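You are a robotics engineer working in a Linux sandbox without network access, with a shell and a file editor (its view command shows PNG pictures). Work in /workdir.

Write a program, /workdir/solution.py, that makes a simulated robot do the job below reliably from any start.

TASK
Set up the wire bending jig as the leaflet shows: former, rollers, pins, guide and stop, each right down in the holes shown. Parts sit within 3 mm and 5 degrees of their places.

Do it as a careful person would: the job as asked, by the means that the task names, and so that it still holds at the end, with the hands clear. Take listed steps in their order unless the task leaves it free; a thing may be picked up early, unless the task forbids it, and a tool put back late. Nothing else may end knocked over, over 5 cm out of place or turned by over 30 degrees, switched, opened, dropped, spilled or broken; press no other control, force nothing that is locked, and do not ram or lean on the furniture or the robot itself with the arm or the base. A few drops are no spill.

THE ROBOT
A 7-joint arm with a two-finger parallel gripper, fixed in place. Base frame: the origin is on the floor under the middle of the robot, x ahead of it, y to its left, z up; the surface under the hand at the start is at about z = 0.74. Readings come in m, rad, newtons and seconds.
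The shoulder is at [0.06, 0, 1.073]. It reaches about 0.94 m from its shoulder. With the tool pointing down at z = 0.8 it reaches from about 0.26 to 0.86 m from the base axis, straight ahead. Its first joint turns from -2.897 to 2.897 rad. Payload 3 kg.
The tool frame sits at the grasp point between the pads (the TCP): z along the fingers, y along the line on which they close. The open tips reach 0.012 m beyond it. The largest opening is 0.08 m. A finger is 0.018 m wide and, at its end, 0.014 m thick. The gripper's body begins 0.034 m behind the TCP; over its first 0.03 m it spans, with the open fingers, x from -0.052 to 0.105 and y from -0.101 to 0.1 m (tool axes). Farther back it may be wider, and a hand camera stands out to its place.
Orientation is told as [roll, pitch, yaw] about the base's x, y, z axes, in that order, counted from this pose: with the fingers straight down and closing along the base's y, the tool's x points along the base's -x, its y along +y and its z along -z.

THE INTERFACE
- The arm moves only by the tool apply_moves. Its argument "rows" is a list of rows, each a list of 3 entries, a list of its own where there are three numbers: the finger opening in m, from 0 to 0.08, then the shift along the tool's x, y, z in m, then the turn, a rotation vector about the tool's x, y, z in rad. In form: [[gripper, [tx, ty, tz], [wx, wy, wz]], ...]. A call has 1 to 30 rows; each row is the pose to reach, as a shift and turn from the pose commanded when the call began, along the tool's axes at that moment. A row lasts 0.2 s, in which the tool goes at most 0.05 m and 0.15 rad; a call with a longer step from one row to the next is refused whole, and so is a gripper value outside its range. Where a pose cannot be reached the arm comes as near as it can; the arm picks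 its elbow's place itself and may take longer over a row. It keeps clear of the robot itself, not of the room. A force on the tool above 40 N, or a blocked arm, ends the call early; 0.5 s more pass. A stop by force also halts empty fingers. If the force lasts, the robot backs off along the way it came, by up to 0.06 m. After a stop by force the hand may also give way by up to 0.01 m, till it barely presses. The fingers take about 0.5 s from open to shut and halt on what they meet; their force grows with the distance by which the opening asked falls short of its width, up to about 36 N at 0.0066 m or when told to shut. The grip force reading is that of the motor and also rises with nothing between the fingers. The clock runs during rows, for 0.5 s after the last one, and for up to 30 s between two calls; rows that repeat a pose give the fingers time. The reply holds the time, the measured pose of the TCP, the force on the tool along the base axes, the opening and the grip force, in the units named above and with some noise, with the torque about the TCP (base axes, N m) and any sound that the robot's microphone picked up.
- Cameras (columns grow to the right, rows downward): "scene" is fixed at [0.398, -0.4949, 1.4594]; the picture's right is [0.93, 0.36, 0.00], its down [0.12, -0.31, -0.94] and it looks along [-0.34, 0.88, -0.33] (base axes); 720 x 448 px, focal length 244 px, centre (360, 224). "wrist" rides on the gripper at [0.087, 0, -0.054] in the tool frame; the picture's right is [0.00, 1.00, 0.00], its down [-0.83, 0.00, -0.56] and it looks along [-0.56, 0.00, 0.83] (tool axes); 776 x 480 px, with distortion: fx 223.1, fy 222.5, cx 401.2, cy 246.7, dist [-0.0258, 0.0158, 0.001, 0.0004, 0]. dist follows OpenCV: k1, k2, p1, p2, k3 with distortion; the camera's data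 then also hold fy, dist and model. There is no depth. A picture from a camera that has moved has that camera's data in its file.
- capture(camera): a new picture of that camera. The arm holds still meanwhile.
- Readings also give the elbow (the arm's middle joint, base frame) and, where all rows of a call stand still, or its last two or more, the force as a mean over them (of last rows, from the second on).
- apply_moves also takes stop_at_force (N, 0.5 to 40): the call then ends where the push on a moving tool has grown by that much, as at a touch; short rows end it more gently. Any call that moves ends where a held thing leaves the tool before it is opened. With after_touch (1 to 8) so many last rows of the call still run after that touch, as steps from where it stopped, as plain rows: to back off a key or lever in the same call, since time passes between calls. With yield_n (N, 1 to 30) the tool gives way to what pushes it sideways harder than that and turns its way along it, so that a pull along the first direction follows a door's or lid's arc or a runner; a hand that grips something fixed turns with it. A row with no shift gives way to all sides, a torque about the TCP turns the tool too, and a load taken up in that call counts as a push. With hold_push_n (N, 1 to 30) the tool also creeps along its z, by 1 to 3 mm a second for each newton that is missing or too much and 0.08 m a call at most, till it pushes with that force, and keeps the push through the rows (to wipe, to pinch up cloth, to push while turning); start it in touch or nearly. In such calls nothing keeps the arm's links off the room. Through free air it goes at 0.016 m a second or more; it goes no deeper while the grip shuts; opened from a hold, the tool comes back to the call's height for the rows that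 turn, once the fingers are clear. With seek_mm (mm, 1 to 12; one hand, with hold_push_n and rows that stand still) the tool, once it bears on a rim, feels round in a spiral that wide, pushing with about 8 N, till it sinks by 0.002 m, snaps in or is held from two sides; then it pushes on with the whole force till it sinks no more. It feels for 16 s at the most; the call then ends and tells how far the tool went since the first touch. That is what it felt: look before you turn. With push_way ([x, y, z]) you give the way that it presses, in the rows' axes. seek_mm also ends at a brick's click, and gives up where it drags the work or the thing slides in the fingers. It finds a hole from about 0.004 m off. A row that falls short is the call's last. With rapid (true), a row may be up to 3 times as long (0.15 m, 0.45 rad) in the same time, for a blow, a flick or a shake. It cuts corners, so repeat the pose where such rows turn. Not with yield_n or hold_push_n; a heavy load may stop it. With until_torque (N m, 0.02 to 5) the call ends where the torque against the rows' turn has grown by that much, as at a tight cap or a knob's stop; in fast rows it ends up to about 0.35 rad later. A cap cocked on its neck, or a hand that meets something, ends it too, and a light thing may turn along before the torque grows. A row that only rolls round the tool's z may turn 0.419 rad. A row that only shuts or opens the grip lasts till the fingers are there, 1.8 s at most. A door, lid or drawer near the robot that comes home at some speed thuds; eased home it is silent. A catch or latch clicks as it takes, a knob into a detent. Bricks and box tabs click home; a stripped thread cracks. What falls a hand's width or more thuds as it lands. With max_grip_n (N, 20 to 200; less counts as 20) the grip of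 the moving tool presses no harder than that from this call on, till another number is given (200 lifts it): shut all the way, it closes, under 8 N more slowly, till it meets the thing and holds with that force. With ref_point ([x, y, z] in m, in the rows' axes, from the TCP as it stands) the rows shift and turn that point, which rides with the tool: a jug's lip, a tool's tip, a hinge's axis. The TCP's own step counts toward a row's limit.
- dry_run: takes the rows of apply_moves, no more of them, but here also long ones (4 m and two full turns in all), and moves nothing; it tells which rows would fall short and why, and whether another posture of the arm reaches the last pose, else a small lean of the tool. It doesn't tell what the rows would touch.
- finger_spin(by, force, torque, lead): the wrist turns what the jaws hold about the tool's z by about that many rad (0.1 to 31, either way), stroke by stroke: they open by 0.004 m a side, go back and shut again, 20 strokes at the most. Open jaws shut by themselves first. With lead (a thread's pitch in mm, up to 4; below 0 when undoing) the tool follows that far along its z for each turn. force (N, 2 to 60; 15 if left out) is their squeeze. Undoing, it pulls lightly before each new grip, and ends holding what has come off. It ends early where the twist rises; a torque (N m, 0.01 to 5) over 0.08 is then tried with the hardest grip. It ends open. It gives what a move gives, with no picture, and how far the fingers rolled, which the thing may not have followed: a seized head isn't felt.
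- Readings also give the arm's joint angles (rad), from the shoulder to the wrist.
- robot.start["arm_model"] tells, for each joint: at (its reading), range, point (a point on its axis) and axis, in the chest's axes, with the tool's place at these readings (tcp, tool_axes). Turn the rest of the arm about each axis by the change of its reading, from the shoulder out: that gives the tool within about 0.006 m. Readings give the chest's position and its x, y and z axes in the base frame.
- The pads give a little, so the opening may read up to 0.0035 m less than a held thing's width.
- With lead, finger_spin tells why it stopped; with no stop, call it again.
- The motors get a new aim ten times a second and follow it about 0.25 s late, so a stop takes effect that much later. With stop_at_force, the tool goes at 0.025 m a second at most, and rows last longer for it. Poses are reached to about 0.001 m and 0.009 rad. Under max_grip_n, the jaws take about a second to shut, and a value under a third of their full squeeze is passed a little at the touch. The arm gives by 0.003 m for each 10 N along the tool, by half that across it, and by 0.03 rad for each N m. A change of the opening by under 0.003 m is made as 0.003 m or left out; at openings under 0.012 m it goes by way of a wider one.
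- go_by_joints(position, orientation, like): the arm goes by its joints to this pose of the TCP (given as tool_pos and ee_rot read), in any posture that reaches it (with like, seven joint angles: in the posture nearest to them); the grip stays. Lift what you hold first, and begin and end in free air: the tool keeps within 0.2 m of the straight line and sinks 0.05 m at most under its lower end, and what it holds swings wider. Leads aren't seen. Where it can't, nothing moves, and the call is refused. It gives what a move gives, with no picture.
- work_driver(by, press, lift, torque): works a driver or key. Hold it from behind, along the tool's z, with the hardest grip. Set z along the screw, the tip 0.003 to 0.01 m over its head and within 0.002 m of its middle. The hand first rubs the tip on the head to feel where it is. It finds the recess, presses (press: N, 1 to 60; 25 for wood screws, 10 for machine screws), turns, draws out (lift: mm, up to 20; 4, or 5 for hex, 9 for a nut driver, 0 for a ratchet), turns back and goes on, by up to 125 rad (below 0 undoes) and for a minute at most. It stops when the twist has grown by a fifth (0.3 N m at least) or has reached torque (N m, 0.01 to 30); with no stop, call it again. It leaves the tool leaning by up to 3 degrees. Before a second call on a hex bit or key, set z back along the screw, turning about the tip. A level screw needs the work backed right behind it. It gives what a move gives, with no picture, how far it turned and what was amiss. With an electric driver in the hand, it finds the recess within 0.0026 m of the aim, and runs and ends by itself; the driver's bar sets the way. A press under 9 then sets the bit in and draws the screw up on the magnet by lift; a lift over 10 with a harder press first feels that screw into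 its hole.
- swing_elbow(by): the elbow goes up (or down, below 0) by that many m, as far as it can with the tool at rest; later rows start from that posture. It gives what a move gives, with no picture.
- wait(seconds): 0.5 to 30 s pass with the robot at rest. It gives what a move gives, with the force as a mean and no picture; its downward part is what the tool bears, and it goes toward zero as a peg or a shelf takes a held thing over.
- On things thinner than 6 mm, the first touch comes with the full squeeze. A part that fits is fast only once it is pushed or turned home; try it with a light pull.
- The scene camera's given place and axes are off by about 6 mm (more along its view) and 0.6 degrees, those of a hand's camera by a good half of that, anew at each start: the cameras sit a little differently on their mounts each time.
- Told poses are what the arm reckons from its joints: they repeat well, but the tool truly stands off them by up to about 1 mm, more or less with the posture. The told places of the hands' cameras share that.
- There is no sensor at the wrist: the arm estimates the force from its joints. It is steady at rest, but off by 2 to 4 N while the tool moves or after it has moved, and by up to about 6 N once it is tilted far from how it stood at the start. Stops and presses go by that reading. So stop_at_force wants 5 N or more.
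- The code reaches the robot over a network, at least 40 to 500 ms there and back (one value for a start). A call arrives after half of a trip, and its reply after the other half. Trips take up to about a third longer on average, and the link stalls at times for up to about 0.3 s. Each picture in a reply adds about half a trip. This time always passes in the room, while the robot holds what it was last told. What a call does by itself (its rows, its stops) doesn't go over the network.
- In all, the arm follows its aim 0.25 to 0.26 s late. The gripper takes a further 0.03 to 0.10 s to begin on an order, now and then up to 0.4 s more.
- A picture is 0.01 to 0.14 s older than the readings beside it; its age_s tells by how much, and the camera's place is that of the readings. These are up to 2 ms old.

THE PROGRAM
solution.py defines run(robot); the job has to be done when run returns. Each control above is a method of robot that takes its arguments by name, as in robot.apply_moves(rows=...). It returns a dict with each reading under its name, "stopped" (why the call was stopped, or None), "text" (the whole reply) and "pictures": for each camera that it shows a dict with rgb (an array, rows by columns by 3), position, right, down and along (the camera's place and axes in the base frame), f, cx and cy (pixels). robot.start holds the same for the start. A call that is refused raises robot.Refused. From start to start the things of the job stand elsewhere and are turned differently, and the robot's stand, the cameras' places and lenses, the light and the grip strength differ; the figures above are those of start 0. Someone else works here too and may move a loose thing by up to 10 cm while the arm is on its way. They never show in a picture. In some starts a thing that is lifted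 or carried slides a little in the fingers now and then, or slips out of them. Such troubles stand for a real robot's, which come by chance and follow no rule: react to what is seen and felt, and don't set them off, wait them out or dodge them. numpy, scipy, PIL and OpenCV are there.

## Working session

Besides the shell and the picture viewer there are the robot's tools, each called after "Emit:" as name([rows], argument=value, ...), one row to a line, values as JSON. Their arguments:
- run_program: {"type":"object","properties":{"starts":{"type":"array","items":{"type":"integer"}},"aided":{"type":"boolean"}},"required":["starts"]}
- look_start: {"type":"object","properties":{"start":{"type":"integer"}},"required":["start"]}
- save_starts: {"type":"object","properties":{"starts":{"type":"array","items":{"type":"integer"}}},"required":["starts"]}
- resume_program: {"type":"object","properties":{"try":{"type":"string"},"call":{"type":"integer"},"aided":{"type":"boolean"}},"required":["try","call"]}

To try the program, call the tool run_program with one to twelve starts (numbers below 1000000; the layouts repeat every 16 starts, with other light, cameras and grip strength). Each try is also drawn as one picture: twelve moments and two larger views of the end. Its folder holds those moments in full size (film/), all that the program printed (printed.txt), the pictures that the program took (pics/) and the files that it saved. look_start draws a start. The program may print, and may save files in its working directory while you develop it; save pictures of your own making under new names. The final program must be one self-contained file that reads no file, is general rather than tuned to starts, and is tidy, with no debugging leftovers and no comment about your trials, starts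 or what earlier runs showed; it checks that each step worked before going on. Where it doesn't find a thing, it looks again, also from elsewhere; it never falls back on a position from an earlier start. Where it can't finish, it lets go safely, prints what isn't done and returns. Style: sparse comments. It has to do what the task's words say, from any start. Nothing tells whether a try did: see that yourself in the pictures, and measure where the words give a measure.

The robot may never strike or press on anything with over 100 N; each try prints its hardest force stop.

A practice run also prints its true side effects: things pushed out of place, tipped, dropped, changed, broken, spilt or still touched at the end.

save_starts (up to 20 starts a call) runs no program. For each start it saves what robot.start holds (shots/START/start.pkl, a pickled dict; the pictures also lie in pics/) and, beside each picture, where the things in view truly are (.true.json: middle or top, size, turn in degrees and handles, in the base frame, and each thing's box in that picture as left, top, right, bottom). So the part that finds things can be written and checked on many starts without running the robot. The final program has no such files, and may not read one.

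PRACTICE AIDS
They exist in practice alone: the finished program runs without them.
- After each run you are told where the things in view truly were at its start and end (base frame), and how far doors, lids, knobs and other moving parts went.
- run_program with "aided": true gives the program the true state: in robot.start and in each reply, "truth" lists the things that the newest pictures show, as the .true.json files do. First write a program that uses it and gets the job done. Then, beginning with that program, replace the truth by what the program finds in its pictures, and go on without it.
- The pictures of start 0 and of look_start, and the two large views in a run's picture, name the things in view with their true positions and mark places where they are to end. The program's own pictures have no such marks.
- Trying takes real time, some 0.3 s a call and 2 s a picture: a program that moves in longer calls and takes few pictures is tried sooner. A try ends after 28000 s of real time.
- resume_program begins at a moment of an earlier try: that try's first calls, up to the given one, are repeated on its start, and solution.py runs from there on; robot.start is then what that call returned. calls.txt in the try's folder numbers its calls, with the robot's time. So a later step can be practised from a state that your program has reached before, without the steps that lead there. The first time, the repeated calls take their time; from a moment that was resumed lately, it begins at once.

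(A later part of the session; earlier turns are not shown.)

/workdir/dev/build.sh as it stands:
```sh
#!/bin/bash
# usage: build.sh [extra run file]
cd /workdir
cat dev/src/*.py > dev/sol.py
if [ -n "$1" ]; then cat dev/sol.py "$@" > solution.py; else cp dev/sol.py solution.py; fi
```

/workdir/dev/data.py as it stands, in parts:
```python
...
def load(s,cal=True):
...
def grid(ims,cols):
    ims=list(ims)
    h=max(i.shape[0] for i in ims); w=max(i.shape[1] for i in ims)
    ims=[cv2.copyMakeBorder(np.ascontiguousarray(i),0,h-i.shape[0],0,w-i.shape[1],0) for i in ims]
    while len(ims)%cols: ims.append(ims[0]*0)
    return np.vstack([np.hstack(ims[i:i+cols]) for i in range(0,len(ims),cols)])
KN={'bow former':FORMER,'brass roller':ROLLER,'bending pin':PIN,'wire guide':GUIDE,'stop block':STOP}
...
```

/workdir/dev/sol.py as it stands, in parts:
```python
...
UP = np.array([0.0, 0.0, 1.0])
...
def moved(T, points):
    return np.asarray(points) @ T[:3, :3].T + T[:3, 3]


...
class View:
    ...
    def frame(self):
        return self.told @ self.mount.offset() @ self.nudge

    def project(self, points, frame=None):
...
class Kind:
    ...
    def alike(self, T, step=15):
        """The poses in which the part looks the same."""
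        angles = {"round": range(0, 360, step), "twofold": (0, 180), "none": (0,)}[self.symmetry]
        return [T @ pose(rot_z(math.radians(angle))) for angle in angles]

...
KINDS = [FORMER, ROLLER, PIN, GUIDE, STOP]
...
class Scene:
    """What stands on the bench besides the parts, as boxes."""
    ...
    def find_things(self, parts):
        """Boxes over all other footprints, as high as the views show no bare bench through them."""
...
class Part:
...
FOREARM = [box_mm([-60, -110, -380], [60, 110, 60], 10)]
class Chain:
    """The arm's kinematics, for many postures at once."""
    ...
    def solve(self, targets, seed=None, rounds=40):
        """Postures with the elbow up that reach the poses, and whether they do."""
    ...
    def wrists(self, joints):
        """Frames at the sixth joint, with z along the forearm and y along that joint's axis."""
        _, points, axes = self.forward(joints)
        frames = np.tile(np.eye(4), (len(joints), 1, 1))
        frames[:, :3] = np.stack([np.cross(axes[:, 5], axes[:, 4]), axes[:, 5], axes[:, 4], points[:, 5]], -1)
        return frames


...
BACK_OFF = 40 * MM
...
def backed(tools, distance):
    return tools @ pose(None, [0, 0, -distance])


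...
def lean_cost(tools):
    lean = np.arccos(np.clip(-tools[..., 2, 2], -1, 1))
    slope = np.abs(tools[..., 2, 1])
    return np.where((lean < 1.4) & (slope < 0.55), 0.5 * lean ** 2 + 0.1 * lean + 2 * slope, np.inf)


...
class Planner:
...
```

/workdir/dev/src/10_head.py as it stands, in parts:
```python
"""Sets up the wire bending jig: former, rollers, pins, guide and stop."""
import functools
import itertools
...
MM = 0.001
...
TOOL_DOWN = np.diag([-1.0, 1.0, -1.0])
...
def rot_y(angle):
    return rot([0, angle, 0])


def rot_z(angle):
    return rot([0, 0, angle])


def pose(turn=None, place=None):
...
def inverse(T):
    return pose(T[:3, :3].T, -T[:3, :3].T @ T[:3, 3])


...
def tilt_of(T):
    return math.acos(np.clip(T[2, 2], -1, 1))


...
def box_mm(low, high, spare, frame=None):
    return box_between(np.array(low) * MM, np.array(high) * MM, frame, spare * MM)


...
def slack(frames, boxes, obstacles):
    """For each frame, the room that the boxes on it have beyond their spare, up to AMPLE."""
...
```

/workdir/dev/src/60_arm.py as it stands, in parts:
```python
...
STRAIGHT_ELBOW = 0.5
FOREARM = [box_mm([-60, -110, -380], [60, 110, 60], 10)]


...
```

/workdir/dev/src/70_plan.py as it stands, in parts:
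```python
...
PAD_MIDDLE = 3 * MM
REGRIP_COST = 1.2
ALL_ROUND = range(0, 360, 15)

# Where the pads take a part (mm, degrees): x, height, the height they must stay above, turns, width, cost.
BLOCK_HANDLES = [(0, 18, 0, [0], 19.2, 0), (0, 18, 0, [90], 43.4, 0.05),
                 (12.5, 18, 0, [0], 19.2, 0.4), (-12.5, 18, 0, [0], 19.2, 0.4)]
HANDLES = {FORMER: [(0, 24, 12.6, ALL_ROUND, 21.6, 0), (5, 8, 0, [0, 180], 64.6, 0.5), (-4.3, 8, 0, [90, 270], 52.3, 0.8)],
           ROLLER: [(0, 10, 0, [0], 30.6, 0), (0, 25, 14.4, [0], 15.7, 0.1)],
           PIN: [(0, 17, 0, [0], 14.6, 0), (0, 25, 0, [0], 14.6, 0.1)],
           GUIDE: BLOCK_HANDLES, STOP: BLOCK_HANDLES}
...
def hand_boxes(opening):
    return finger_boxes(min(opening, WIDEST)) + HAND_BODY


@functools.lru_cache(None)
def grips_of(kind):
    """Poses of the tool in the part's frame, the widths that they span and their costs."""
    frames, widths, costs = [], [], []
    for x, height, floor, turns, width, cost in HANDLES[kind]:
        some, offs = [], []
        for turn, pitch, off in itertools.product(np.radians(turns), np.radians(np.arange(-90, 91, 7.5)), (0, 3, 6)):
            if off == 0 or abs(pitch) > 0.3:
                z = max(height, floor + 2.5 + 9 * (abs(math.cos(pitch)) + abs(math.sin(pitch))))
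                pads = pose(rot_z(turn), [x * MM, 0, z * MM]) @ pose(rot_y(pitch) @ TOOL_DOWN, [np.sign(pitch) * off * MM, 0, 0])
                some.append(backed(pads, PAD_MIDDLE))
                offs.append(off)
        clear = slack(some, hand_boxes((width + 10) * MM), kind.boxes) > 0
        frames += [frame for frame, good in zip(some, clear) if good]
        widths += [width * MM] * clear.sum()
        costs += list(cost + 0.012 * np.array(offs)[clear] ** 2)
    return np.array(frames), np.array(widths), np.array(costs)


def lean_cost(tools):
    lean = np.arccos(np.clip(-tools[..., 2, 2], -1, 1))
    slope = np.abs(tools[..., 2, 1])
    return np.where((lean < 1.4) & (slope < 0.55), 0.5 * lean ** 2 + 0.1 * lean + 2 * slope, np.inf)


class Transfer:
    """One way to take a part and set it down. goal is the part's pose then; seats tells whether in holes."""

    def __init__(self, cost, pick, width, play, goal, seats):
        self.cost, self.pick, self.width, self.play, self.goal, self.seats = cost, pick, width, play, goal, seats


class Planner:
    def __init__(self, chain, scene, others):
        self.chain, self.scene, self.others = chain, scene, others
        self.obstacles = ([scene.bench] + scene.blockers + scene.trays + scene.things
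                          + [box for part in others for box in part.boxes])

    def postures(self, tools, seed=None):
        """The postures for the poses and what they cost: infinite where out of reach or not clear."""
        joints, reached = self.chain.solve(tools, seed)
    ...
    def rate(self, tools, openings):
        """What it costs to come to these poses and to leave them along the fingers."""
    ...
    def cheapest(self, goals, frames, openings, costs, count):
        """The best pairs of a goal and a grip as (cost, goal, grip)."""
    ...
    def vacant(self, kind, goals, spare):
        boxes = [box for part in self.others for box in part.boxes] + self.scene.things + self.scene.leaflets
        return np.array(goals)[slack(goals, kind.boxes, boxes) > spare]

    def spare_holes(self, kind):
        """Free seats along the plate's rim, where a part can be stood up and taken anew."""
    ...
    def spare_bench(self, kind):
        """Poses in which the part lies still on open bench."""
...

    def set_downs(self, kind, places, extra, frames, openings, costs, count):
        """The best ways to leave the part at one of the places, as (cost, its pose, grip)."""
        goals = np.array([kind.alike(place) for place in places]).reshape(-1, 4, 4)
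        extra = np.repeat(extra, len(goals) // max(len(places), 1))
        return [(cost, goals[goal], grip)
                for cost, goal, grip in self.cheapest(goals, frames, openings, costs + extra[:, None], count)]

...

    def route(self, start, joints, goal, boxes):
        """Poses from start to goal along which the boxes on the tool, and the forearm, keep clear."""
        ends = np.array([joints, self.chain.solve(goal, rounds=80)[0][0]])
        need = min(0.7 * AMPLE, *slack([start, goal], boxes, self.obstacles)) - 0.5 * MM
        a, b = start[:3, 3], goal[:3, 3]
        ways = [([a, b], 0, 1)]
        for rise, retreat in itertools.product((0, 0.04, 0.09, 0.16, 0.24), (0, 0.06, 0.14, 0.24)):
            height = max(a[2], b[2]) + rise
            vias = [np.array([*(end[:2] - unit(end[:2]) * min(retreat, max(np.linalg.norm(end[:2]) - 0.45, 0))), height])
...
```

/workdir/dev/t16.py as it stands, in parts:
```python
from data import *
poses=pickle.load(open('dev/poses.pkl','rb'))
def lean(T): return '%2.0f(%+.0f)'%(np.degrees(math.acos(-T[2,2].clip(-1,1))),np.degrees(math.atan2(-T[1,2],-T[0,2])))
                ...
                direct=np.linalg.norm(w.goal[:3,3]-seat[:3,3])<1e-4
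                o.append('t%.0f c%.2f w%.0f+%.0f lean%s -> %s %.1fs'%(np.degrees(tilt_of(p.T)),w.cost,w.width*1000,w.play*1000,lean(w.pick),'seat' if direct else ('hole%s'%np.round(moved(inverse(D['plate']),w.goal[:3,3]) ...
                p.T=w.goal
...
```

View /workdir/start0/pics/000_scene.png

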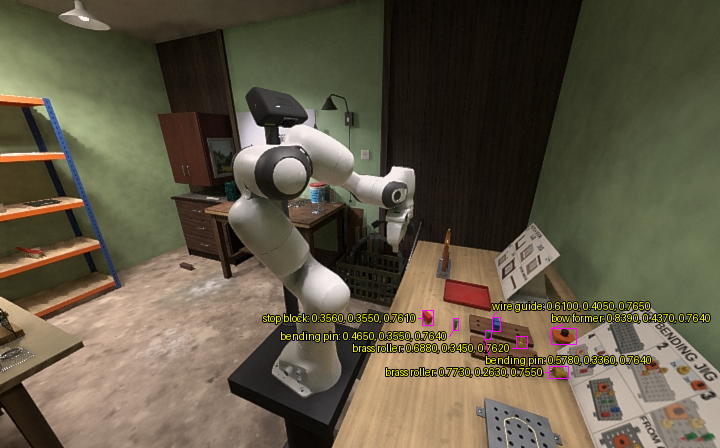

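View /workdir/start0/pics/000_wrist.png

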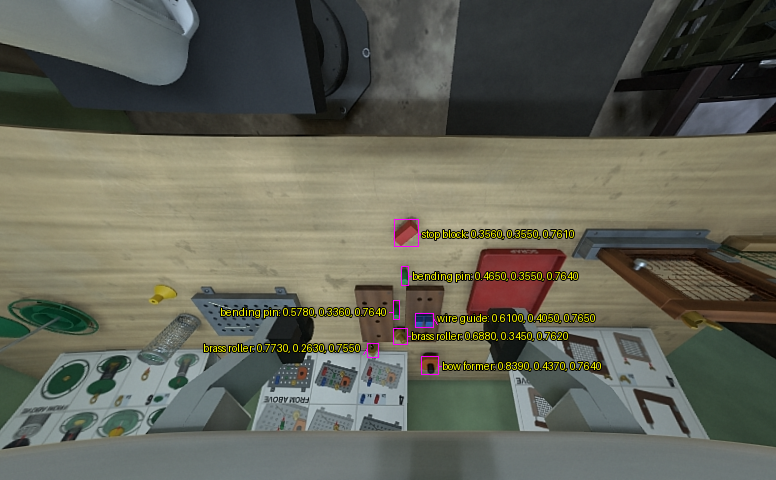

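```bash
cd /workdir; cat > dev/t18.py <<'E'
from data import *
for s in range(16,32):
    D=pickle.load(open(glob.glob(f'/workdir/runs/00[678]_start{s}/log.pkl')[0],'rb'))
    P,e=pickle.load(open(f'/workdir/dev/cache_{s}.pkl','rb'))
    print(s,'plate',np.round(P[:3,3],3),'yaw%.0f'%np.degrees(math.atan2(P[1,0],P[0,0])),' | '.join('%s %.2f %.2f %.3f t%d'%(t['name'].split()[1][:4],*t['centre'],t['tilt']) for t in D['parts']))
print(D['parts'][0]); print(D['start']['arm_model'])
print(set(k[0] for k in D['truth']))
E
python dev/t18.py; cat runs/009_start15/printed.txt | head -80
```

```text
16 plate [ 0.625 -0.038  0.763] yaw-90 roll 0.77 0.26 0.755 t92 | pin 0.58 0.34 0.764 t0 | roll 0.69 0.34 0.762 t31 | pin 0.47 0.35 0.764 t0 | bloc 0.36 0.35 0.761 t0 | guid 0.61 0.41 0.765 t0 | form 0.84 0.44 0.764 t0
17 plate [ 0.675 -0.238  0.762] yaw-90 roll 0.71 -0.01 0.755 t92 | pin 0.53 0.03 0.764 t0 | roll 0.82 0.12 0.758 t72 | pin 0.52 0.14 0.764 t0 | guid 0.69 0.15 0.758 t45 | form 0.73 0.21 0.768 t0 | bloc 0.85 0.28 0.761 t0
18 plate [ 0.624 -0.289  0.76 ] yaw-90 roll 0.66 -0.07 0.755 t110 | pin 0.56 -0.07 0.764 t0 | roll 0.64 0.04 0.768 t0 | pin 0.47 0.10 0.764 t0 | guid 0.62 0.10 0.761 t0 | form 0.69 0.16 0.768 t0 | bloc 0.74 0.22 0.761 t0
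19 plate [ 0.626 -0.088  0.762] yaw-90 pin 0.67 0.10 0.764 t0 | pin 0.62 0.15 0.764 t0 | roll 0.78 0.20 0.755 t92 | roll 0.60 0.29 0.764 t0 | bloc 0.89 0.33 0.761 t0 | guid 0.61 0.35 0.765 t0 | form 0.69 0.36 0.768 t0
20 plate [ 0.725 -0.089  0.762] yaw-90 pin 0.67 0.21 0.768 t0 | roll 0.85 0.25 0.764 t0 | bloc 0.51 0.26 0.761 t0 | roll 0.77 0.30 0.761 t40 | pin 0.67 0.30 0.758 t50 | form 0.79 0.36 0.768 t0 | guid 0.72 0.43 0.761 t0
21 plate [ 0.675 -0.188  0.762] yaw-90 bloc 0.49 -0.07 0.761 t0 | pin 0.57 0.00 0.764 t0 | roll 0.66 0.04 0.755 t110 | pin 0.61 0.11 0.768 t0 | roll 0.80 0.12 0.764 t0 | guid 0.65 0.32 0.763 t7 | form 0.78 0.32 0.763 t26
22 plate [ 0.626 -0.088  0.763] yaw-90 roll 0.70 0.17 0.764 t0 | pin 0.38 0.19 0.764 t0 | bloc 0.76 0.26 0.761 t0 | roll 0.67 0.30 0.760 t41 | pin 0.54 0.30 0.758 t50 | form 0.69 0.36 0.768 t0 | guid 0.64 0.43 0.761 t0
23 plate [ 0.625 -0.038  0.762] yaw-90 pin 0.60 0.23 0.764 t0 | roll 0.70 0.29 0.768 t0 | roll 0.66 0.34 0.763 t28 | pin 0.41 0.36 0.764 t0 | form 0.69 0.41 0.768 t0 | guid 0.62 0.48 0.761 t0 | bloc 0.73 0.52 0.761 t0
24 plate [ 0.625 -0.189  0.763] yaw-90 roll 0.72 0.01 0.764 t0 | pin 0.58 0.05 0.764 t0 | roll 0.64 0.14 0.768 t0 | pin 0.41 0.14 0.764 t0 | bloc 0.88 0.23 0.761 t0 | guid 0.61 0.26 0.765 t0 | form 0.69 0.26 0.768 t0
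25 plate [ 0.674 -0.138  0.762] yaw-90 pin 0.50 -0.02 0.764 t0 | roll 0.70 0.07 0.764 t0 | bloc 0.53 0.18 0.750 t90 | pin 0.57 0.24 0.764 t0 | roll 0.65 0.24 0.763 t30 | guid 0.66 0.30 0.765 t0 | form 0.73 0.31 0.768 t0
26 plate [ 0.675 -0.038  0.762] yaw-90 roll 0.66 0.20 0.755 t110 | pin 0.53 0.24 0.764 t0 | bloc 0.81 0.28 0.761 t0 | roll 0.75 0.29 0.768 t0 | pin 0.54 0.38 0.747 t90 | guid 0.66 0.41 0.765 t0 | form 0.73 0.41 0.768 t0
27 plate [ 0.625 -0.187  0.762] yaw-90 pin 0.47 -0.05 0.764 t0 | roll 0.74 0.06 0.764 t0 | roll 0.60 0.06 0.764 t0 | bloc 0.48 0.11 0.750 t90 | pin 0.56 0.16 0.768 t0 | guid 0.64 0.20 0.757 t45 | form 0.75 0.20 0.765 t9
28 plate [ 0.626 -0.186  0.763] yaw-90 pin 0.43 0.09 0.764 t0 | roll 0.69 0.19 0.760 t41 | roll 0.63 0.20 0.763 t28 | bloc 0.56 0.20 0.765 t0 | pin 0.47 0.21 0.764 t0 | guid 0.61 0.26 0.765 t0 | form 0.71 0.37 0.764 t0
29 plate [ 0.675 -0.088  0.762] yaw-90 roll 0.60 0.07 0.764 t0 | roll 0.73 0.16 0.764 t0 | pin 0.44 0.17 0.764 t0 | pin 0.49 0.19 0.764 t0 | guid 0.65 0.29 0.757 t45 | form 0.73 0.36 0.768 t0 | bloc 0.42 0.37 0.761 t0
30 plate [ 0.675 -0.088  0.763] yaw-90 pin 0.57 0.10 0.764 t0 | bloc 0.63 0.10 0.761 t0 | roll 0.65 0.15 0.755 t92 | pin 0.47 0.19 0.764 t0 | roll 0.75 0.24 0.768 t0 | guid 0.66 0.35 0.765 t0 | form 0.73 0.36 0.768 t0
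31 plate [ 0.675 -0.188  0.762] yaw-90 roll 0.71 -0.00 0.764 t0 | pin 0.60 0.01 0.764 t0 | bloc 0.42 0.02 0.761 t0 | pin 0.59 0.07 0.764 t0 | roll 0.75 0.14 0.768 t0 | guid 0.66 0.19 0.758 t45 | form 0.73 0.26 0.768 t0
{'name': 'brass roller', 'centre': [0.713, -0.004, 0.764], 'size': [0.031, 0.031, 0.048], 'yaw': -9.0, 'tilt': 0, 'foot_top_z': [0.74, 0.788]}
{'at': [0.21904, -0.16546, 0.00105, 2.4302, 0.0, 0.87685, 0.21974], 'range': [[-2.86234, 2.86234], [-1.72788, 1.72788], [-2.86234, 2.86234], [0.10472, 3.03687], [-2.86234, 2.86234], [-0.57596, 3.12414], [-3.64774, 2.07694]], 'point': [[0.06, 0.0, 0.0], [0.06, 0.0, 0.0], [0.0092, -0.0113, 0.3117], [0.0886, 0.0065, 0.3253], [0.4282, 0.0824, 0.1431], [0.4282, 0.0824, 0.1431], [0.5141, 0.1016, 0.0361]], 'axis': [[0.0, 0.0, 1.0], [-0.2172, 0.9761, 0.0], [-0.1608, -0.0358, 0.9863], [-0.2183, 0.9759, -0.0002], [0.7502, 0.1677, -0.6396], [-0.2183, 0.9759, -0.0002], [0.0, -0.0002, -1.0]], 'slides': [False, False, False, False, False, False, False], 'tcp': [0.5141, 0.1015, -0.0639], 'tool_axes': [[-1.0, -0.0003, 0.0], [-0.0003, 1.0, -0.0002], [0.0, -0.0002, -1.0]]}
{'rusty mesh', 'bending pin', 'peanut feeder leaflet', 'hutch door leaflet', 'door rail', 'stop block', 'brass roller', 'bending jig leaflet', 'wire guide', 'scrap tray', 'hutch door frame', 'wing nut', 'feeder cone', 'mesh tube', 'bow former'}
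[ 0.6747 -0.1881  0.7617] [ 0.0011 -0.0018 -0.0019 -0.0043 -0.0009  0.0058]
pre 24.0 [0.6622, -0.2012, 0.782] [0.0, 0.0, -0.003] [0.2, 0.9, 1.7] [-0.1, 0.04, 0.12] 0.012 0.0 None []
z 0.0060 25.8 [0.6621, -0.2009, 0.7797] [0.0, 0.0, -0.003] [0.0, 0.5, 1.7] [-0.09, -0.06, 0.09] 0.012 0.0 None []
z 0.0040 27.6 [0.6622, -0.2011, 0.7779] [0.0, 0.0, -0.003] [0.2, -0.2, 2.2] [-0.02, 0.06, 0.07] 0.012 0.1 None []
z 0.0020 29.4 [0.6623, -0.2011, 0.776] [0.0, 0.0, -0.003] [-0.1, 0.2, 1.3] [-0.01, 0.05, 0.06] 0.012 0.0 None []
z 0.0000 31.2 [0.6622, -0.2011, 0.774] [0.0, 0.0, -0.003] [-0.1, 0.1, 1.6] [0.04, -0.05, 0.08] 0.012 0.0 None []
z -0.0020 33.0 [0.6622, -0.2009, 0.7723] [0.0, 0.0, -0.003] [-0.2, -0.3, 2.0] [-0.02, -0.08, 0.04] 0.012 0.1 None []
z -0.0040 34.7 [0.6622, -0.2009, 0.7723] [0.0, 0.0, -0.003] [-1.6, 0.3, 5.4] [-0.01, -0.05, 0.06] 0.012 0.1 None []
bow former [0.7349 0.2556 0.7587] 0.9364163230853524 1.5190640968390938
down 55.0 [0.7349, 0.2557, 0.7859] [0.001, 0.002, 0.0] [-0.3, 0.1, 1.4] [-0.04, -0.09, -0.03] 0.0447 0.1 None []
close 57.0 [0.735, 0.2556, 0.7861] [0.003, 0.002, 0.001] [-0.8, 0.5, 2.1] [-0.09, 0.01, -0.04] 0.0214 21.2 None []
lift 59.8 [0.735, 0.2554, 0.8456] [0.003, 0.002, 0.001] [-0.5, 0.9, -3.5] [-0.2, 0.02, -0.04] 0.0214 21.2 None []
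in hand 0.872 [0.0033 0.0007 0.0006] [0.0262 0.1557 0.0232]
hover 65.1 [0.6745, -0.1258, 0.806] [0.0, 0.0, -0.012] [-0.1, 0.9, -2.7] [-0.15, 0.13, 0.17] 0.0214 21.5 None []
  in hand 0.9365079365079365 [0.0034 0.0007 0.0007] [0.0319 0.1618 0.0318]
STOP stopped in row 16: the force on the tool changed by as much as was asked; the commanded pose now lies on the row's line, as far along as the tool got
insert (0, 0) 70.0 [0.6749, -0.1257, 0.7879] [0.0, 0.0, -0.012] [-0.2, -0.1, -1.2] [0.0, 0.01, 0.06] 0.0214 20.7 stopped in row 16: the force on the tool changed by as much as was asked; the commanded pose now lies on the row's line, as far along as the tool got []
   depth [ 0.1353 -0.0626 -0.7658]
t: 70.0
tool_pos: [0.6749, -0.1257, 0.7879]
ee_rot: [0.0, 0.0, -0.012]
ft_force: [-0.2, -0.1, -1.2]
torque: [0.0, 0.01, 0.06]
grip_width: 0.0214
grasp_force: 20.7
joint angles: [-0.066, 0.67, -0.136, 1.895, 0.155, 0.586, -0.291]
elbow: [0.3192, -0.0277, 1.2701]
joints allow a turn about the tool's z of: [2.793, -4.014]
chest position: [-0.0001, 0.0001, 1.073]
chest axes: [[1.0, 0.0, -0.0001], [0.0, 1.0, 0.0], [0.0001, 0.0, 1.0]]
stopped in row 16: the force on the tool changed by as much as was asked; the commanded pose now lies on the row's line, as far along as the tool got
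hover 76.3 [0.6756, -0.1255, 0.8061] [0.002, -0.002, -0.012] [-0.6, -0.3, -2.2] [-0.14, -0.06, 0.05] 0.0211 20.9 None []
  in hand 0.9076923076923077 [0.0041 0.0005 0.006 ] [0.0334 0.1649 0.0266]
STOP stopped in row 12: the force on the tool changed by as much as was asked; the commanded pose now lies on the row's line, as far along as the tool got
insert (0.0015, 0) 80.2 [0.6751, -0.1256, 0.7943] [0.002, 0.002, -0.012] [-4.0, 0.6, -0.9] [-0.18, 0.06, -0.04] 0.0211 20.9 stopped in row 12: the force on the tool changed by as much as was asked; the commanded pose now lies on the row's line, as far along as the tool got []
   depth [-1.1647  0.0374  5.6342]
hover 86.2 [0.676, -0.1228, 0.8075] [0.0, -0.005, -0.012] [1.4, 0.9, 3.1] [-0.13, -0.04, 0.09] 0.0211 21.0 None []
  in hand 0.8939393939393939 [0.0045 0.0004 0.0055] [0.0398 0.1817 0.0348]
STOP stopped in row 4: the force on the tool changed by as much as was asked; the commanded pose now lies on the row's line, as far along as the tool got
insert (0, 0.0025) 88.7 [0.676, -0.1229, 0.8074] [0.0, 0.0, -0.012] [-0.3, 0.2, -1.0] [-0.14, -0.02, 0.12] 0.0211 20.8 stopped in row 4: the force on the tool changed by as much as was asked; the commanded pose now lies on the row's line, as far along as the tool got []
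   depth [ 1.2353  0.2374 18.7342]
open 91.2 [0.6753, -0.1232, 0.8075] [0.002, 0.0, -0.012] [0.1, -0.1, -0.2] [-0.05, 0.0, 0.15] 0.0402 0.0 None []
placed 0.631578947368421 [ 0.1558  3.8252 13.0896] 1.5679254393264652
bending pin [0.5899 0.0742 0.7545] 0.9453812609872175 0.38551446450952426
down 120.3 [0.5888, 0.0735, 0.7805] [0.0, 0.0, 0.007] [-0.6, 0.0, 1.2] [-0.07, -0.11, 0.14] 0.0449 0.0 None []
close 122.3 [0.5889, 0.0735, 0.7809] [0.0, -0.002, 0.007] [-0.5, 0.0, 1.3] [-0.07, -0.12, 0.15] 0.0144 20.7 None []
lift 124.9 [0.5885, 0.0735, 0.8407] [0.0, 0.0, 0.007] [-0.3, 0.0, -1.3] [-0.11, 0.09, 0.06] 0.0144 21.0 None []
in hand 0.7096774193548387 [-0.0027  0.0005 -0.0003] [ 0.0116  0.002  -0.0466]
hover 129.8 [0.6996, -0.2137, 0.8066] [0.0, -0.002, 0.007] [-1.0, 0.3, 0.3] [0.03, -0.09, 0.12] 0.0144 21.3 None []
  in hand 1.0 [-0.0016  0.0004 -0.0013] [ 0.004  -0.0425  0.0971]
STOP stopped in row 16: the force on the tool changed by as much as was asked; the commanded pose now lies on the row's line, as far along as the tool got
insert (0, 0) 135.0 [0.6992, -0.2134, 0.787] [0.0, -0.002, 0.007] [-1.2, -0.7, 1.1] [0.02, -0.07, 0.11] 0.0144 21.1 stopped in row 16: the force on the tool changed by as much as was asked; the commanded pose now lies on the row's line, as far along as the tool got []
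   depth [-0.5051 -0.2456 -1.9658]
t: 135.0
tool_pos: [0.6992, -0.2134, 0.787]
ee_rot: [0.0, -0.002, 0.007]
ft_force: [-1.2, -0.7, 1.1]
torque: [0.02, -0.07, 0.11]
grip_width: 0.0144
grasp_force: 21.1
joint angles: [-0.225, 0.78, -0.106, 1.686, 0.119, 0.681, -0.4]
elbow: [0.3311, -0.0711, 1.24]
joints allow a turn about the tool's z of: [2.793, -3.84]
chest position: [-0.0002, 0.0001, 1.073]
chest axes: [[1.0, 0.0, 0.0], [0.0, 1.0, 0.0], [0.0, 0.0, 1.0]]
stopped in row 16: the force on the tool changed by as much as was asked; the commanded pose now lies on the row's line, as far along as the tool got
hover 141.1 [0.7009, -0.2129, 0.8059] [0.0, -0.002, -0.001] [-1.5, 1.4, 0.6] [-0.24, -0.06, 0.13] 0.0144 21.0 None []
  in hand 1.0 [-0.0011  0.0006 -0.002 ] [-0.0042 -0.079   0.0761]
STOP stopped in row 8: the force on the tool changed by as much as was asked; the commanded pose now lies on the row's line, as far along as the tool got
insert (0.001, 0) 144.3 [0.7016, -0.2132, 0.8009] [0.0, -0.002, -0.001] [-0.9, 0.8, 1.2] [-0.2, 0.04, 0.01] 0.0144 20.8 stopped in row 8: the force on the tool changed by as much as was asked; the commanded pose now lies on the row's line, as far along as the tool got []
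   depth [ 0.8949 -0.0456 11.9342]
hover 150.5 [0.7006, -0.213, 0.806] [0.0, -0.002, -0.001] [-0.4, -0.5, 0.9] [0.03, -0.16, 0.08] 0.0144 20.7 None []
  in hand 1.0 [-0.0013  0.0005 -0.0017] [-0.0024 -0.0645  0.1534]
STOP stopped in row 8: the force on the tool changed by as much as was asked; the commanded pose now lies on the row's line, as far along as the tool got
insert (0.002, 0) 153.7 [0.7012, -0.2128, 0.8009] [0.0, -0.002, -0.001] [0.2, 0.3, 1.2] [-0.13, 0.1, 0.06] 0.0144 20.9 stopped in row 8: the force on the tool changed by as much as was asked; the commanded pose now lies on the row's line, as far along as the tool got []
   depth [-0.5051  0.3544 11.9342]
hover 159.8 [0.6997, -0.2105, 0.8057] [-0.003, 0.002, -0.004] [-0.5, 0.2, 1.5] [-0.11, 0.02, 0.14] 0.0144 20.6 None []
  in hand 0.9032258064516129 [-0.0016  0.0005 -0.0012] [ 0.0014 -0.0365  0.0489]
STOP stopped in row 8: the force on the tool changed by as much as was asked; the commanded pose now lies on the row's line, as far along as the tool got
insert (0, 0.003) 163.0 [0.6996, -0.2108, 0.8008] [-0.003, 0.003, -0.004] [-0.7, 0.8, 2.1] [-0.13, -0.07, 0.13] 0.0144 21.1 stopped in row 8: the force on the tool changed by as much as was asked; the commanded pose now lies on the row's line, as far along as the tool got []
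```

```bash
cd /workdir; python - <<'E'
import re
p='dev/src/60_arm.py'; s=open(p).read()
s=s.replace('''FOREARM = [box_mm([-60, -110, -380], [60, 110, 60], 10)]
''','''FOREARM = ([box_mm([-52, -58, -30], [52, 125, 30], 8, pose(rot_y(k * math.pi / 3))) for k in range(3)]
           + [box_mm([-57, -33, -380], [57, 33, 0], 8, pose(rot_z(k * math.pi / 3))) for k in range(3)]
           + [box_mm([-45, 0, -200], [45, 120, 0], 8)])
''')
open(p,'w').write(s)

p='dev/src/70_plan.py'; s=open(p).read()
a=s.index('@functools.lru_cache(None)'); b=s.index('def lean_cost')
s=s[:a]+'''@functools.lru_cache(None)
def grips_of(kind):
    """In the part's frame: the tool as it takes the part and as it then holds it, widths, spans and costs.

    A block taken askew turns square as the fingers shut."""
    grips = []
    for x, height, floor, turns, width, cost in HANDLES[kind]:
        skews = np.radians([0, 15, -15, 30, -30] if (x, width) == (0, BLOCK_WIDTH) else [0])
        for skew in skews:
            span = width / math.cos(skew) + 18 * abs(math.tan(skew))
            some = []
            for turn, pitch, off in itertools.product(np.radians(turns), np.radians(np.arange(-90, 91, 7.5)), (0, 3, 6)):
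                if off == 0 or abs(pitch) > 0.3:
                    z = max(height, floor + 2.5 + 9 * (abs(math.cos(pitch)) + abs(math.sin(pitch))))
                    held = (pose(rot_z(turn), [x * MM, 0, z * MM])
                            @ pose(rot_y(pitch) @ TOOL_DOWN) @ pose(None, [np.sign(pitch) * off * MM, 0, -PAD_MIDDLE]))
                    some.append((pose(rot_z(skew)) @ held, held, width * MM, span * MM, cost + 0.012 * off ** 2 + 3 * abs(skew)))
            room = slack([grip[0] for grip in some], hand_boxes((span + 10) * MM), kind.boxes)
            grips += itertools.compress(some, room > 0)
    return [np.array(column) for column in zip(*grips)]


'''+s[b:]
s=s.replace('''BLOCK_HANDLES = [(0, 18, 0, [0], 19.2, 0), (0, 18, 0, [90], 43.4, 0.05),
                 (12.5, 18, 0, [0], 19.2, 0.4), (-12.5, 18, 0, [0], 19.2, 0.4)]''','''BLOCK_WIDTH = 19.2
BLOCK_HANDLES = [(0, 18, 0, [0], BLOCK_WIDTH, 0), (0, 18, 0, [90], 43.4, 0.05),
                 (12.5, 18, 0, [0], BLOCK_WIDTH, 0.4), (-12.5, 18, 0, [0], BLOCK_WIDTH, 0.4)]''')
a=s.index('class Transfer'); b=s.index('class Planner')
s=s[:a]+'''# One way to take a part: the tool's pose and opening, the part's pose in the tool, its width, and where it goes.
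Transfer = collections.namedtuple("Transfer", "cost pick opening hold width goal seats")


'''+s[b:]
a=s.index('    def set_downs'); b=s.index('    def route')
s=s[:a]+'''    def deliveries(self, kind, seat, frames, widths, costs, depth=2, count=6):
        """The best places for a part held in one of these grips, as (cost, its pose, grip, whether in holes)."""
        def ways(places, extra, seats):
            goals = np.array([kind.alike(place) for place in places]).reshape(-1, 4, 4)
            extra = np.repeat(extra, len(goals) // max(len(places), 1))
            return [(cost, goals[goal], grip, seats) for cost, goal, grip
                    in self.cheapest(goals, frames, widths + RELEASE_PLAY, costs + extra[:, None], count)]

        if np.isinf(costs).all():
            return []
        found = ways(self.vacant(kind, [seat], -3 * MM), [0.0], True)
        if not found or found[0][0] > REGRIP_COST + costs.min():
            holes = self.spare_holes(kind)
            found += ways(holes, np.full(len(holes), REGRIP_COST), True)
        if depth > 1 and all(way[0] > 3 * REGRIP_COST + costs.min() for way in found):
            rests = self.spare_bench(kind)
            after = [min([way.cost for way in self.transfers(kind, rest, seat, depth - 1, 1)] + [np.inf]) for rest in rests]
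            found += ways(rests, np.array(after) + REGRIP_COST, False)
        return sorted(found, key=lambda way: way[0])

    def transfers(self, kind, T, seat, depth=2, count=6):
        """Ways to bring the part to its seat, or else a step nearer, the best first."""
        takes, frames, widths, spans, costs = grips_of(kind)
        if kind.symmetry == "round":
            T = pose(rot_z(math.atan2(T[1, 2], T[0, 2])) @ rot_y(tilt_of(T)), T[:3, 3])
        poses = np.array(kind.alike(T))
        picks = np.full((len(poses), len(frames)), np.inf)
        openings = np.zeros_like(picks)
        for play, extra in ((12 * MM, 0), (7 * MM, 0.6)):
            which, grip = np.nonzero(np.isinf(picks))
            openings[which, grip] = spans[grip] + play
            picks[which, grip] = self.rate(poses[which] @ takes[grip], openings[which, grip]) + costs[grip] + extra
        which = picks.argmin(0)
        return [Transfer(cost, poses[which[k]] @ takes[k], openings[which[k], k], inverse(frames[k]), widths[k], goal, seats)
                for cost, goal, k, seats in self.deliveries(kind, seat, frames, widths, picks.min(0), depth, count)]

'''+s[b:]
s=s.replace("REGRIP_COST = 1.2\n","RELEASE_PLAY = 8 * MM\nREGRIP_COST = 1.2\n")
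open(p,'w').write(s)
p='dev/src/10_head.py'; s=open(p).read()
s=s.replace("import functools","import collections\nimport functools")
open(p,'w').write(s)
p='dev/t16.py'; s=open(p).read()
s=s.replace("w.play*1000","(w.opening-w.width)*1000")
open(p,'w').write(s)
E
bash dev/build.sh; (python dev/t16.py 16 17 18 19 20 21 22 23 > /tmp/a.txt 2>&1 &  python dev/t16.py 24 25 26 27 28 29 30 31 > /tmp/b.txt 2>&1; wait); cat /tmp/a.txt /tmp/b.txt
```

```text
== 16
   former NONE
   roller t93 c2.40 w31+12 lean 3(-0) -> bench[0.44 0.14] 8.3s | t72 c0.66 w16+12 lean42(+30) -> seat 0.2s
== 17
   roller t92 c3.04 w16+12 lean17(-92) -> hole[  0. -50.] 0.8s | t0 c0.11 w16+12 lean 0(-180) -> seat 1.1s
   roller t70 c2.11 w31+12 lean 5(+178) -> bench[ 0.47 -0.24] 7.7s | t72 c0.71 w16+12 lean42(-30) -> seat 0.3s
   guide NONE
   stop t3 c1.08 w19+12 lean12(-178) -> seat 0.3s
== 18
   roller t110 c2.58 w31+12 lean28(-91) -> bench[ 0.41 -0.25] 7.9s | t72 c0.71 w16+12 lean42(-30) -> seat 0.2s
== 19
   roller t92 c2.30 w31+12 lean 2(-0) -> bench[0.4  0.34] 8.1s | t72 c0.71 w16+12 lean42(+60) -> seat 0.2s
   stop NONE
== 20
   pin NONE
== 21
   roller NONE
== 22
   pin NONE
== 23
== 24
   stop NONE
== 25
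   stop NONE
== 26
   roller t110 c2.55 w31+12 lean20(-91) -> bench[0.39 0.36] 7.5s | t72 c0.66 w16+12 lean42(+60) -> seat 0.2s
   pin NONE
   stop t1 c1.01 w43+12 lean24(+137) -> seat 0.2s
== 27
   guide NONE
   stop NONE
== 28
== 29
   guide NONE
== 30
   roller t92 c2.33 w31+12 lean 2(-96) -> bench[0.44 0.31] 9.9s | t72 c0.70 w16+12 lean42(+30) -> seat 0.2s
== 31
   guide NONE
```

```bash
cd /workdir; cat > dev/t17.py <<'E'
from data import *
poses=pickle.load(open('dev/poses.pkl','rb'))
np.set_printoptions(precision=2)
for arg in sys.argv[1:]:
    s,k=map(int,arg.split(','))
    D=load(s); vs=D['views']['survey']+D['views']['cal']; sc=Scene(D['plate'],vs); ch=Chain(D['start'])
    parts=[Part(KN[t['name']],poses[s,j],1) for j,t in enumerate(D['parts'])]; sc.find_things(parts); p=parts[k]; kind=p.kind
    order=[q for q in parts if KINDS.index(q.kind)>=KINDS.index(kind) and q is not p]
    pl=Planner(ch,sc,order)
    names=['bench']+['plate']+['rack']*(len(sc.blocks)-1)+['leaf']*len(sc.leaflets)+['tray']*len(sc.trays)+['thing']*len(sc.things)+[q.kind.name for q in order for b in q.boxes]
    takes,frames,widths,spans,costs=grips_of(kind); print('==',s,kind.name,len(frames),p.T[:3,3]*1000,np.degrees(tilt_of(p.T)))
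    res=[]
    T0=p.T
    if kind.symmetry=='round': T0=pose(rot_z(math.atan2(T0[1, 2], T0[0, 2])) @ rot_y(tilt_of(T0)), T0[:3, 3])
    for T in kind.alike(T0):
        tools=T@takes; j,ok=ch.solve(tools,rounds=80); ok&=np.isfinite(lean_cost(tools))
        up=ch.solve(pose(None,BACK_OFF*UP)@tools,j,12)[1]; bk=ch.solve(backed(tools,BACK_OFF),j,12)[1]; ok40=ch.solve(tools)[1]
        for sp in np.unique(spans):
            I=np.flatnonzero(ok&(spans==sp))
            if not len(I): continue
            B=hand_boxes(sp+0.007); r=np.array([slack(tools[I],[b],pl.obstacles) for b in B]); fr=slack(ch.wrists(j[I]),FOREARM,pl.obstacles)
            for n,i in enumerate(I): res.append((min(r[:,n].min(),fr[n])*1000,r[:,n].argmin(),fr[n]*1000,tools[i],sp,j[i],up[i],bk[i],ok40[i],costs[i]))
    res.sort(key=lambda e:-e[0]); print(len(res),'reachable;',sum(e[0]>0 for e in res),'clear', np.isfinite(pl.rate(np.array([e[3] for e in res[:100]]),np.array([e[4]+0.007 for e in res[:100]]))).sum() if res else 0,'rated')
    for m,w,fr,tool,sp,j,up,bk,o4,c in res[:4]:
        o=np.argmin([slack(tool,[hand_boxes(sp+0.007)[w]],[ob])[0] for ob in pl.obstacles])
        print('  room %.1f box %d vs %s; forearm %.1f lean %.0f az %.0f span %.0f cost %.2f'%(m,w,names[o],fr,np.degrees(math.acos(-tool[2,2])),np.degrees(math.atan2(tool[1,2],tool[0,2])),sp*1000,c),j,up,bk,o4)
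E
python dev/t17.py 16,6 17,4 19,4 20,4 21,2 22,4 24,4 25,2 26,4 27,5 27,3 29,4 31,5
```

```text
== 16 former 1546 [839.24 440.71 756.83] 1.112205415099653
75 reachable; 0 clear 0 rated
  room -13.1 box 9 vs rack; forearm -13.1 lean 44 az 13 span 22 cost 0.11 [ 0.63  1.53 -0.31  0.58 -0.08  0.33  0.56] True True True
  room -13.1 box 9 vs rack; forearm -13.1 lean 44 az 13 span 22 cost 0.00 [ 0.64  1.51 -0.32  0.64 -0.08  0.3   0.56] True True True
  room -13.1 box 6 vs leaf; forearm -13.1 lean 44 az 13 span 22 cost 0.11 [ 0.63  1.53 -0.31  0.58 -0.08  0.33 -2.58] True True True
  room -13.1 box 6 vs leaf; forearm -13.1 lean 44 az 13 span 22 cost 0.00 [ 0.64  1.51 -0.32  0.64 -0.08  0.3  -2.58] True True True
== 17 guide 484 [691.71 140.87 754.04] 44.411994718073686
75 reachable; 0 clear 0 rated
  room -1.2 box 3 vs rack; forearm 12.0 lean 37 az -82 span 43 cost 0.05 [ 0.62  0.88 -0.29  1.62 -0.51  0.92 -0.82] True True True
  room -1.2 box 3 vs rack; forearm 12.0 lean 46 az 89 span 43 cost 0.16 [-0.34  0.88  0.49  1.78  0.72  0.68  0.88] True True True
  room -1.2 box 3 vs rack; forearm 12.0 lean 46 az 89 span 43 cost 0.48 [-0.34  0.88  0.5   1.78  0.72  0.68  0.88] True True True
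  room -1.2 box 0 vs rack; forearm 12.0 lean 44 az -83 span 43 cost 0.05 [ 0.67  0.94 -0.31  1.55 -0.56  1.03 -0.77] True True True
== 19 stop 484 [888.16 332.44 755.96] 2.414652962965174
30 reachable; 2 clear 2 rated
  room 3.5 box 0 vs bench; forearm 3.5 lean 45 az 4 span 33 cost 2.00 [ 0.5   1.56 -0.35  0.55 -0.08  0.33 -2.46] True True True
  room 1.4 box 0 vs bench; forearm 1.4 lean 45 az 4 span 33 cost 1.68 [ 0.51  1.53 -0.36  0.62 -0.08  0.3  -2.46] True True True
  room -0.7 box 0 vs bench; forearm -0.7 lean 45 az 4 span 33 cost 1.57 [ 0.53  1.52 -0.36  0.66 -0.08  0.28 -2.45] True True True
  room -1.7 box 9 vs bench; forearm 3.5 lean 45 az 4 span 33 cost 2.00 [ 0.5   1.56 -0.35  0.56 -0.08  0.33  0.68] True True True
== 20 pin 130 [673.27 289.21 753.05] 49.58408907217245
828 reachable; 0 clear 0 rated
  room -0.2 box 3 vs rack; forearm 12.0 lean 40 az 91 span 15 cost 0.53 [-0.1   0.92  0.55  1.74  0.61  0.47  1.25] True True True
  room -0.5 box 0 vs rack; forearm 12.0 lean 3 az 91 span 15 cost 0.53 [ 0.72  0.87 -0.29  1.61  0.41  0.7   1.78] True True True
  room -0.5 box 3 vs rack; forearm 12.0 lean 3 az 91 span 15 cost 0.53 [ 0.44  0.84  0.03  1.62  0.04  0.66 -1.15] True True True
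  room -0.5 box 0 vs rack; forearm 12.0 lean 3 az 91 span 15 cost 0.21 [ 0.71  0.86 -0.28  1.61  0.4   0.7   1.78] True True True
== 21 roller 130 [658.65  52.41 760.99] 111.01640131775197
480 reachable; 0 clear 0 rated
  room -5.6 box 0 vs bench; forearm 12.0 lean 26 az 126 span 31 cost 0.00 [-0.15  0.79  0.15  1.74  0.3   0.92  1.28] True True True
  room -5.6 box 3 vs bench; forearm 12.0 lean 26 az 126 span 31 cost 0.00 [-0.15  0.79  0.15  1.74  0.3   0.92 -1.86] True True True
  room -6.5 box 0 vs bench; forearm 12.0 lean 32 az 118 span 31 cost 0.00 [-0.23  0.81  0.2   1.72  0.4   0.97  1.2 ] True True True
  room -6.6 box 0 vs bench; forearm 12.0 lean 26 az 126 span 31 cost 0.11 [-0.16  0.79  0.15  1.74  0.3   0.92  1.28] True True True
== 22 pin 130 [543.02 290.99 753.62] 48.61202090271713
1028 reachable; 0 clear 0 rated
  room -0.3 box 3 vs rack; forearm 12.0 lean 41 az 91 span 15 cost 0.53 [-0.23  0.77  0.74  2.16  0.98  0.25  0.91] True True True
  room -0.7 box 3 vs rack; forearm 12.0 lean 4 az 91 span 15 cost 0.21 [ 0.51  0.59  0.06  2.12  0.07  0.4  -1.1 ] True True True
  room -0.7 box 0 vs rack; forearm 12.0 lean 4 az 91 span 15 cost 0.21 [ 0.84  0.61 -0.24  2.1   0.46  0.45  1.78] True True True
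  room -0.7 box 3 vs rack; forearm 12.0 lean 4 az 91 span 15 cost 0.10 [ 0.51  0.58  0.06  2.13  0.07  0.4  -1.1 ] True True True
== 24 stop 484 [876.8  223.13 755.63] 2.422176809873632
253 reachable; 0 clear 0 rated
  room -46.5 box 6 vs leaf; forearm -31.6 lean 53 az -1 span 33 cost 1.57 [ 0.64  1.36 -0.58  1.21  0.07 -0.14 -2.51] True True True
  room -46.5 box 6 vs leaf; forearm -31.6 lean 53 az -1 span 33 cost 1.57 [ 0.64  1.36 -0.58  1.21  0.07 -0.14  0.63] True True True
  room -46.9 box 6 vs leaf; forearm -29.3 lean 53 az -1 span 33 cost 1.68 [ 0.64  1.36 -0.58  1.2   0.07 -0.14 -2.51] True True True
  room -46.9 box 6 vs leaf; forearm -29.3 lean 53 az -1 span 33 cost 1.68 [ 0.64  1.36 -0.58  1.2   0.07 -0.14  0.63] True True True
== 25 stop 484 [538.95 173.89 752.03] 94.2772405203781
58 reachable; 0 clear 0 rated
  room -2.5 box 3 vs bench; forearm 12.0 lean 4 az -41 span 43 cost 0.05 [ 0.47  0.51 -0.09  2.38 -0.12  0.22 -2.22] True True True
  room -2.5 box 0 vs bench; forearm 12.0 lean 4 az -41 span 43 cost 0.05 [ 0.47  0.51 -0.09  2.38 -0.12  0.22  0.92] True True True
  room -2.7 box 3 vs bench; forearm 12.0 lean 4 az -41 span 43 cost 0.16 [ 0.47  0.51 -0.09  2.39 -0.13  0.22 -2.22] True True True
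  room -2.7 box 0 vs bench; forearm 12.0 lean 4 az -41 span 43 cost 0.16 [ 0.47  0.51 -0.09  2.39 -0.13  0.22  0.92] True True True
== 26 pin 130 [545.21 383.16 749.6 ] 90.24995489663064
466 reachable; 0 clear 0 rated
  room -2.6 box 0 vs bench; forearm 12.0 lean 0 az 1 span 15 cost 0.00 [ 0.68  0.7   0.    1.97 -0.01  0.47 -2.46] True True True
  room -2.6 box 0 vs bench; forearm 12.0 lean 0 az 1 span 15 cost 0.00 [ 0.68  0.7   0.    1.97 -0.01  0.47  0.68] True True True
  room -2.7 box 0 vs bench; forearm 12.0 lean 0 az 1 span 15 cost 0.11 [ 0.68  0.69  0.    1.98 -0.01  0.47 -2.46] True True True
  room -2.7 box 0 vs bench; forearm 12.0 lean 0 az 1 span 15 cost 0.11 [ 0.68  0.69  0.    1.98 -0.01  0.47  0.68] True True True
== 27 guide 484 [635.13 190.37 753.76] 44.6375089088104
74 reachable; 0 clear 0 rated
  room -2.6 box 3 vs rack; forearm 12.0 lean 30 az 89 span 43 cost 0.48 [-0.22  0.75  0.52  2.02  0.49  0.39  1.28] True True True
  room -2.6 box 0 vs rack; forearm 12.0 lean 30 az 89 span 43 cost 0.48 [-0.14  0.72  0.44  2.    0.6   0.42 -1.93] True True True
  room -2.6 box 3 vs rack; forearm 12.0 lean 30 az 89 span 43 cost 0.05 [-0.23  0.76  0.52  2.02  0.48  0.39  1.27] True True True
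  room -2.6 box 3 vs rack; forearm 12.0 lean 30 az 89 span 43 cost 0.16 [-0.23  0.75  0.52  2.02  0.48  0.39  1.28] True True True
== 27 stop 484 [487.74 107.76 752.57] 93.94349893562385
18 reachable; 0 clear 0 rated
  room -2.1 box 3 vs bench; forearm 12.0 lean 4 az 13 span 43 cost 0.05 [ 0.27  0.41 -0.01  2.63 -0.01  0.02  0.29] True True True
  room -2.1 box 0 vs bench; forearm 12.0 lean 4 az 13 span 43 cost 0.05 [ 0.27  0.41 -0.01  2.63 -0.01  0.02 -2.86] True True True
  room -2.3 box 3 vs bench; forearm 12.0 lean 4 az 13 span 43 cost 0.16 [ 0.27  0.41 -0.01  2.64 -0.01  0.02  0.29] True True True
  room -2.3 box 0 vs bench; forearm 12.0 lean 4 az 13 span 43 cost 0.16 [ 0.27  0.41 -0.01  2.64 -0.01  0.02 -2.85] True True True
== 29 guide 484 [649.58 297.97 753.32] 43.71147556617213
77 reachable; 0 clear 0 rated
  room -0.6 box 0 vs rack; forearm 12.0 lean 46 az -90 span 43 cost 0.48 [ 0.78  1.07 -0.22  1.25 -0.45  1.37 -0.74] True True True
  room -0.6 box 0 vs rack; forearm 12.0 lean 46 az -90 span 43 cost 0.16 [ 0.78  1.08 -0.22  1.24 -0.44  1.37 -0.74] True True True
  room -0.6 box 3 vs rack; forearm 12.0 lean 44 az 90 span 43 cost 0.05 [-0.23  0.91  0.64  1.87  0.69  0.41  1.1 ] True True True
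  room -0.7 box 0 vs rack; forearm 12.0 lean 39 az -90 span 43 cost 0.05 [ 0.74  1.   -0.2   1.35 -0.4   1.24 -0.75] True True True
== 31 guide 484 [656.26 197.07 753.66] 43.431319629987925
82 reachable; 0 clear 0 rated
  room -1.4 box 3 vs rack; forearm 12.0 lean 39 az -90 span 43 cost 0.16 [ 0.65  0.87 -0.24  1.61 -0.48  1.06 -0.84] True True True
  room -1.4 box 3 vs rack; forearm 12.0 lean 39 az -90 span 43 cost 0.48 [ 0.65  0.87 -0.24  1.61 -0.48  1.06 -0.84] True True True
  room -1.4 box 3 vs rack; forearm 12.0 lean 39 az -90 span 43 cost 0.05 [ 0.65  0.88 -0.24  1.6  -0.48  1.06 -0.84] True True True
  room -1.5 box 0 vs rack; forearm 12.0 lean 47 az -89 span 43 cost 0.48 [ 0.7   0.93 -0.27  1.54 -0.53  1.17 -0.8 ] True True True
```

```bash
cd /workdir; cat > dev/t19.py <<'E'
from data import *
poses=pickle.load(open('dev/poses.pkl','rb'))
ims=[]
for s,k in ((16,6),(24,4),(19,4),(17,6)):
    D=load(s); vs=D['views']['survey']+D['views']['cal']; sc=Scene(D['plate'],vs)
    c=poses[s,k][:3,3]; v=min(D['views']['survey'],key=lambda v:np.linalg.norm(v.frame[:2,3]-c[:2]+[0.25,0.0]))
    im=v.rgb[...,::-1].copy()
    parts=[Part(KN[t['name']],poses[s,j],1) for j,t in enumerate(D['parts'])]; sc.find_things(parts)
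    for b in sc.leaflets+sc.things+sc.trays:
        C=moved(b.frame,np.array(list(itertools.product((-1,1),repeat=3)))*b.half)
        for i,j in itertools.combinations(range(8),2):
            if bin(i^j).count('1')==1:
                P=np.linspace(C[i],C[j],20); ok=moved(inverse(v.frame),P)[:,2]>0.03
                if ok.sum()>1: cv2.polylines(im,[v.project(P[ok]).astype(np.int32)],False,(255,0,255),1)
    print(s,c,[np.round(moved(b.frame,b.half*[[-1,-1,-1],[-1,1,-1]]),3).tolist() for b in sc.leaflets])
    ims.append(im)
cv2.imwrite('v/a.png',grid(ims,2))
E
python dev/t19.py
```

```text
16 [0.8392 0.4407 0.7568] [[[0.68, 0.627, 0.743], [0.679, 0.9, 0.743]], [[0.794, -0.672, 0.743], [0.793, -0.24, 0.743]], [[0.79, -0.051, 0.743], [0.804, 0.369, 0.743]]]
24 [0.8768 0.2231 0.7556] [[[0.68, 0.48, 0.742], [0.683, 0.9, 0.742]], [[0.786, -0.246, 0.742], [0.77, 0.177, 0.742]], [[0.793, -0.825, 0.742], [0.795, -0.39, 0.742]]]
19 [0.8882 0.3324 0.756 ] [[[0.681, 0.579, 0.742], [0.683, 0.9, 0.742]], [[0.79, -0.708, 0.742], [0.809, 0.201, 0.742]]]
17 [0.8464 0.281  0.7553] [[[0.731, 0.435, 0.741], [0.731, 0.861, 0.741]], [[0.85, -0.234, 0.741], [0.836, 0.186, 0.741]], [[0.845, -0.87, 0.741], [0.844, -0.441, 0.741]]]
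```

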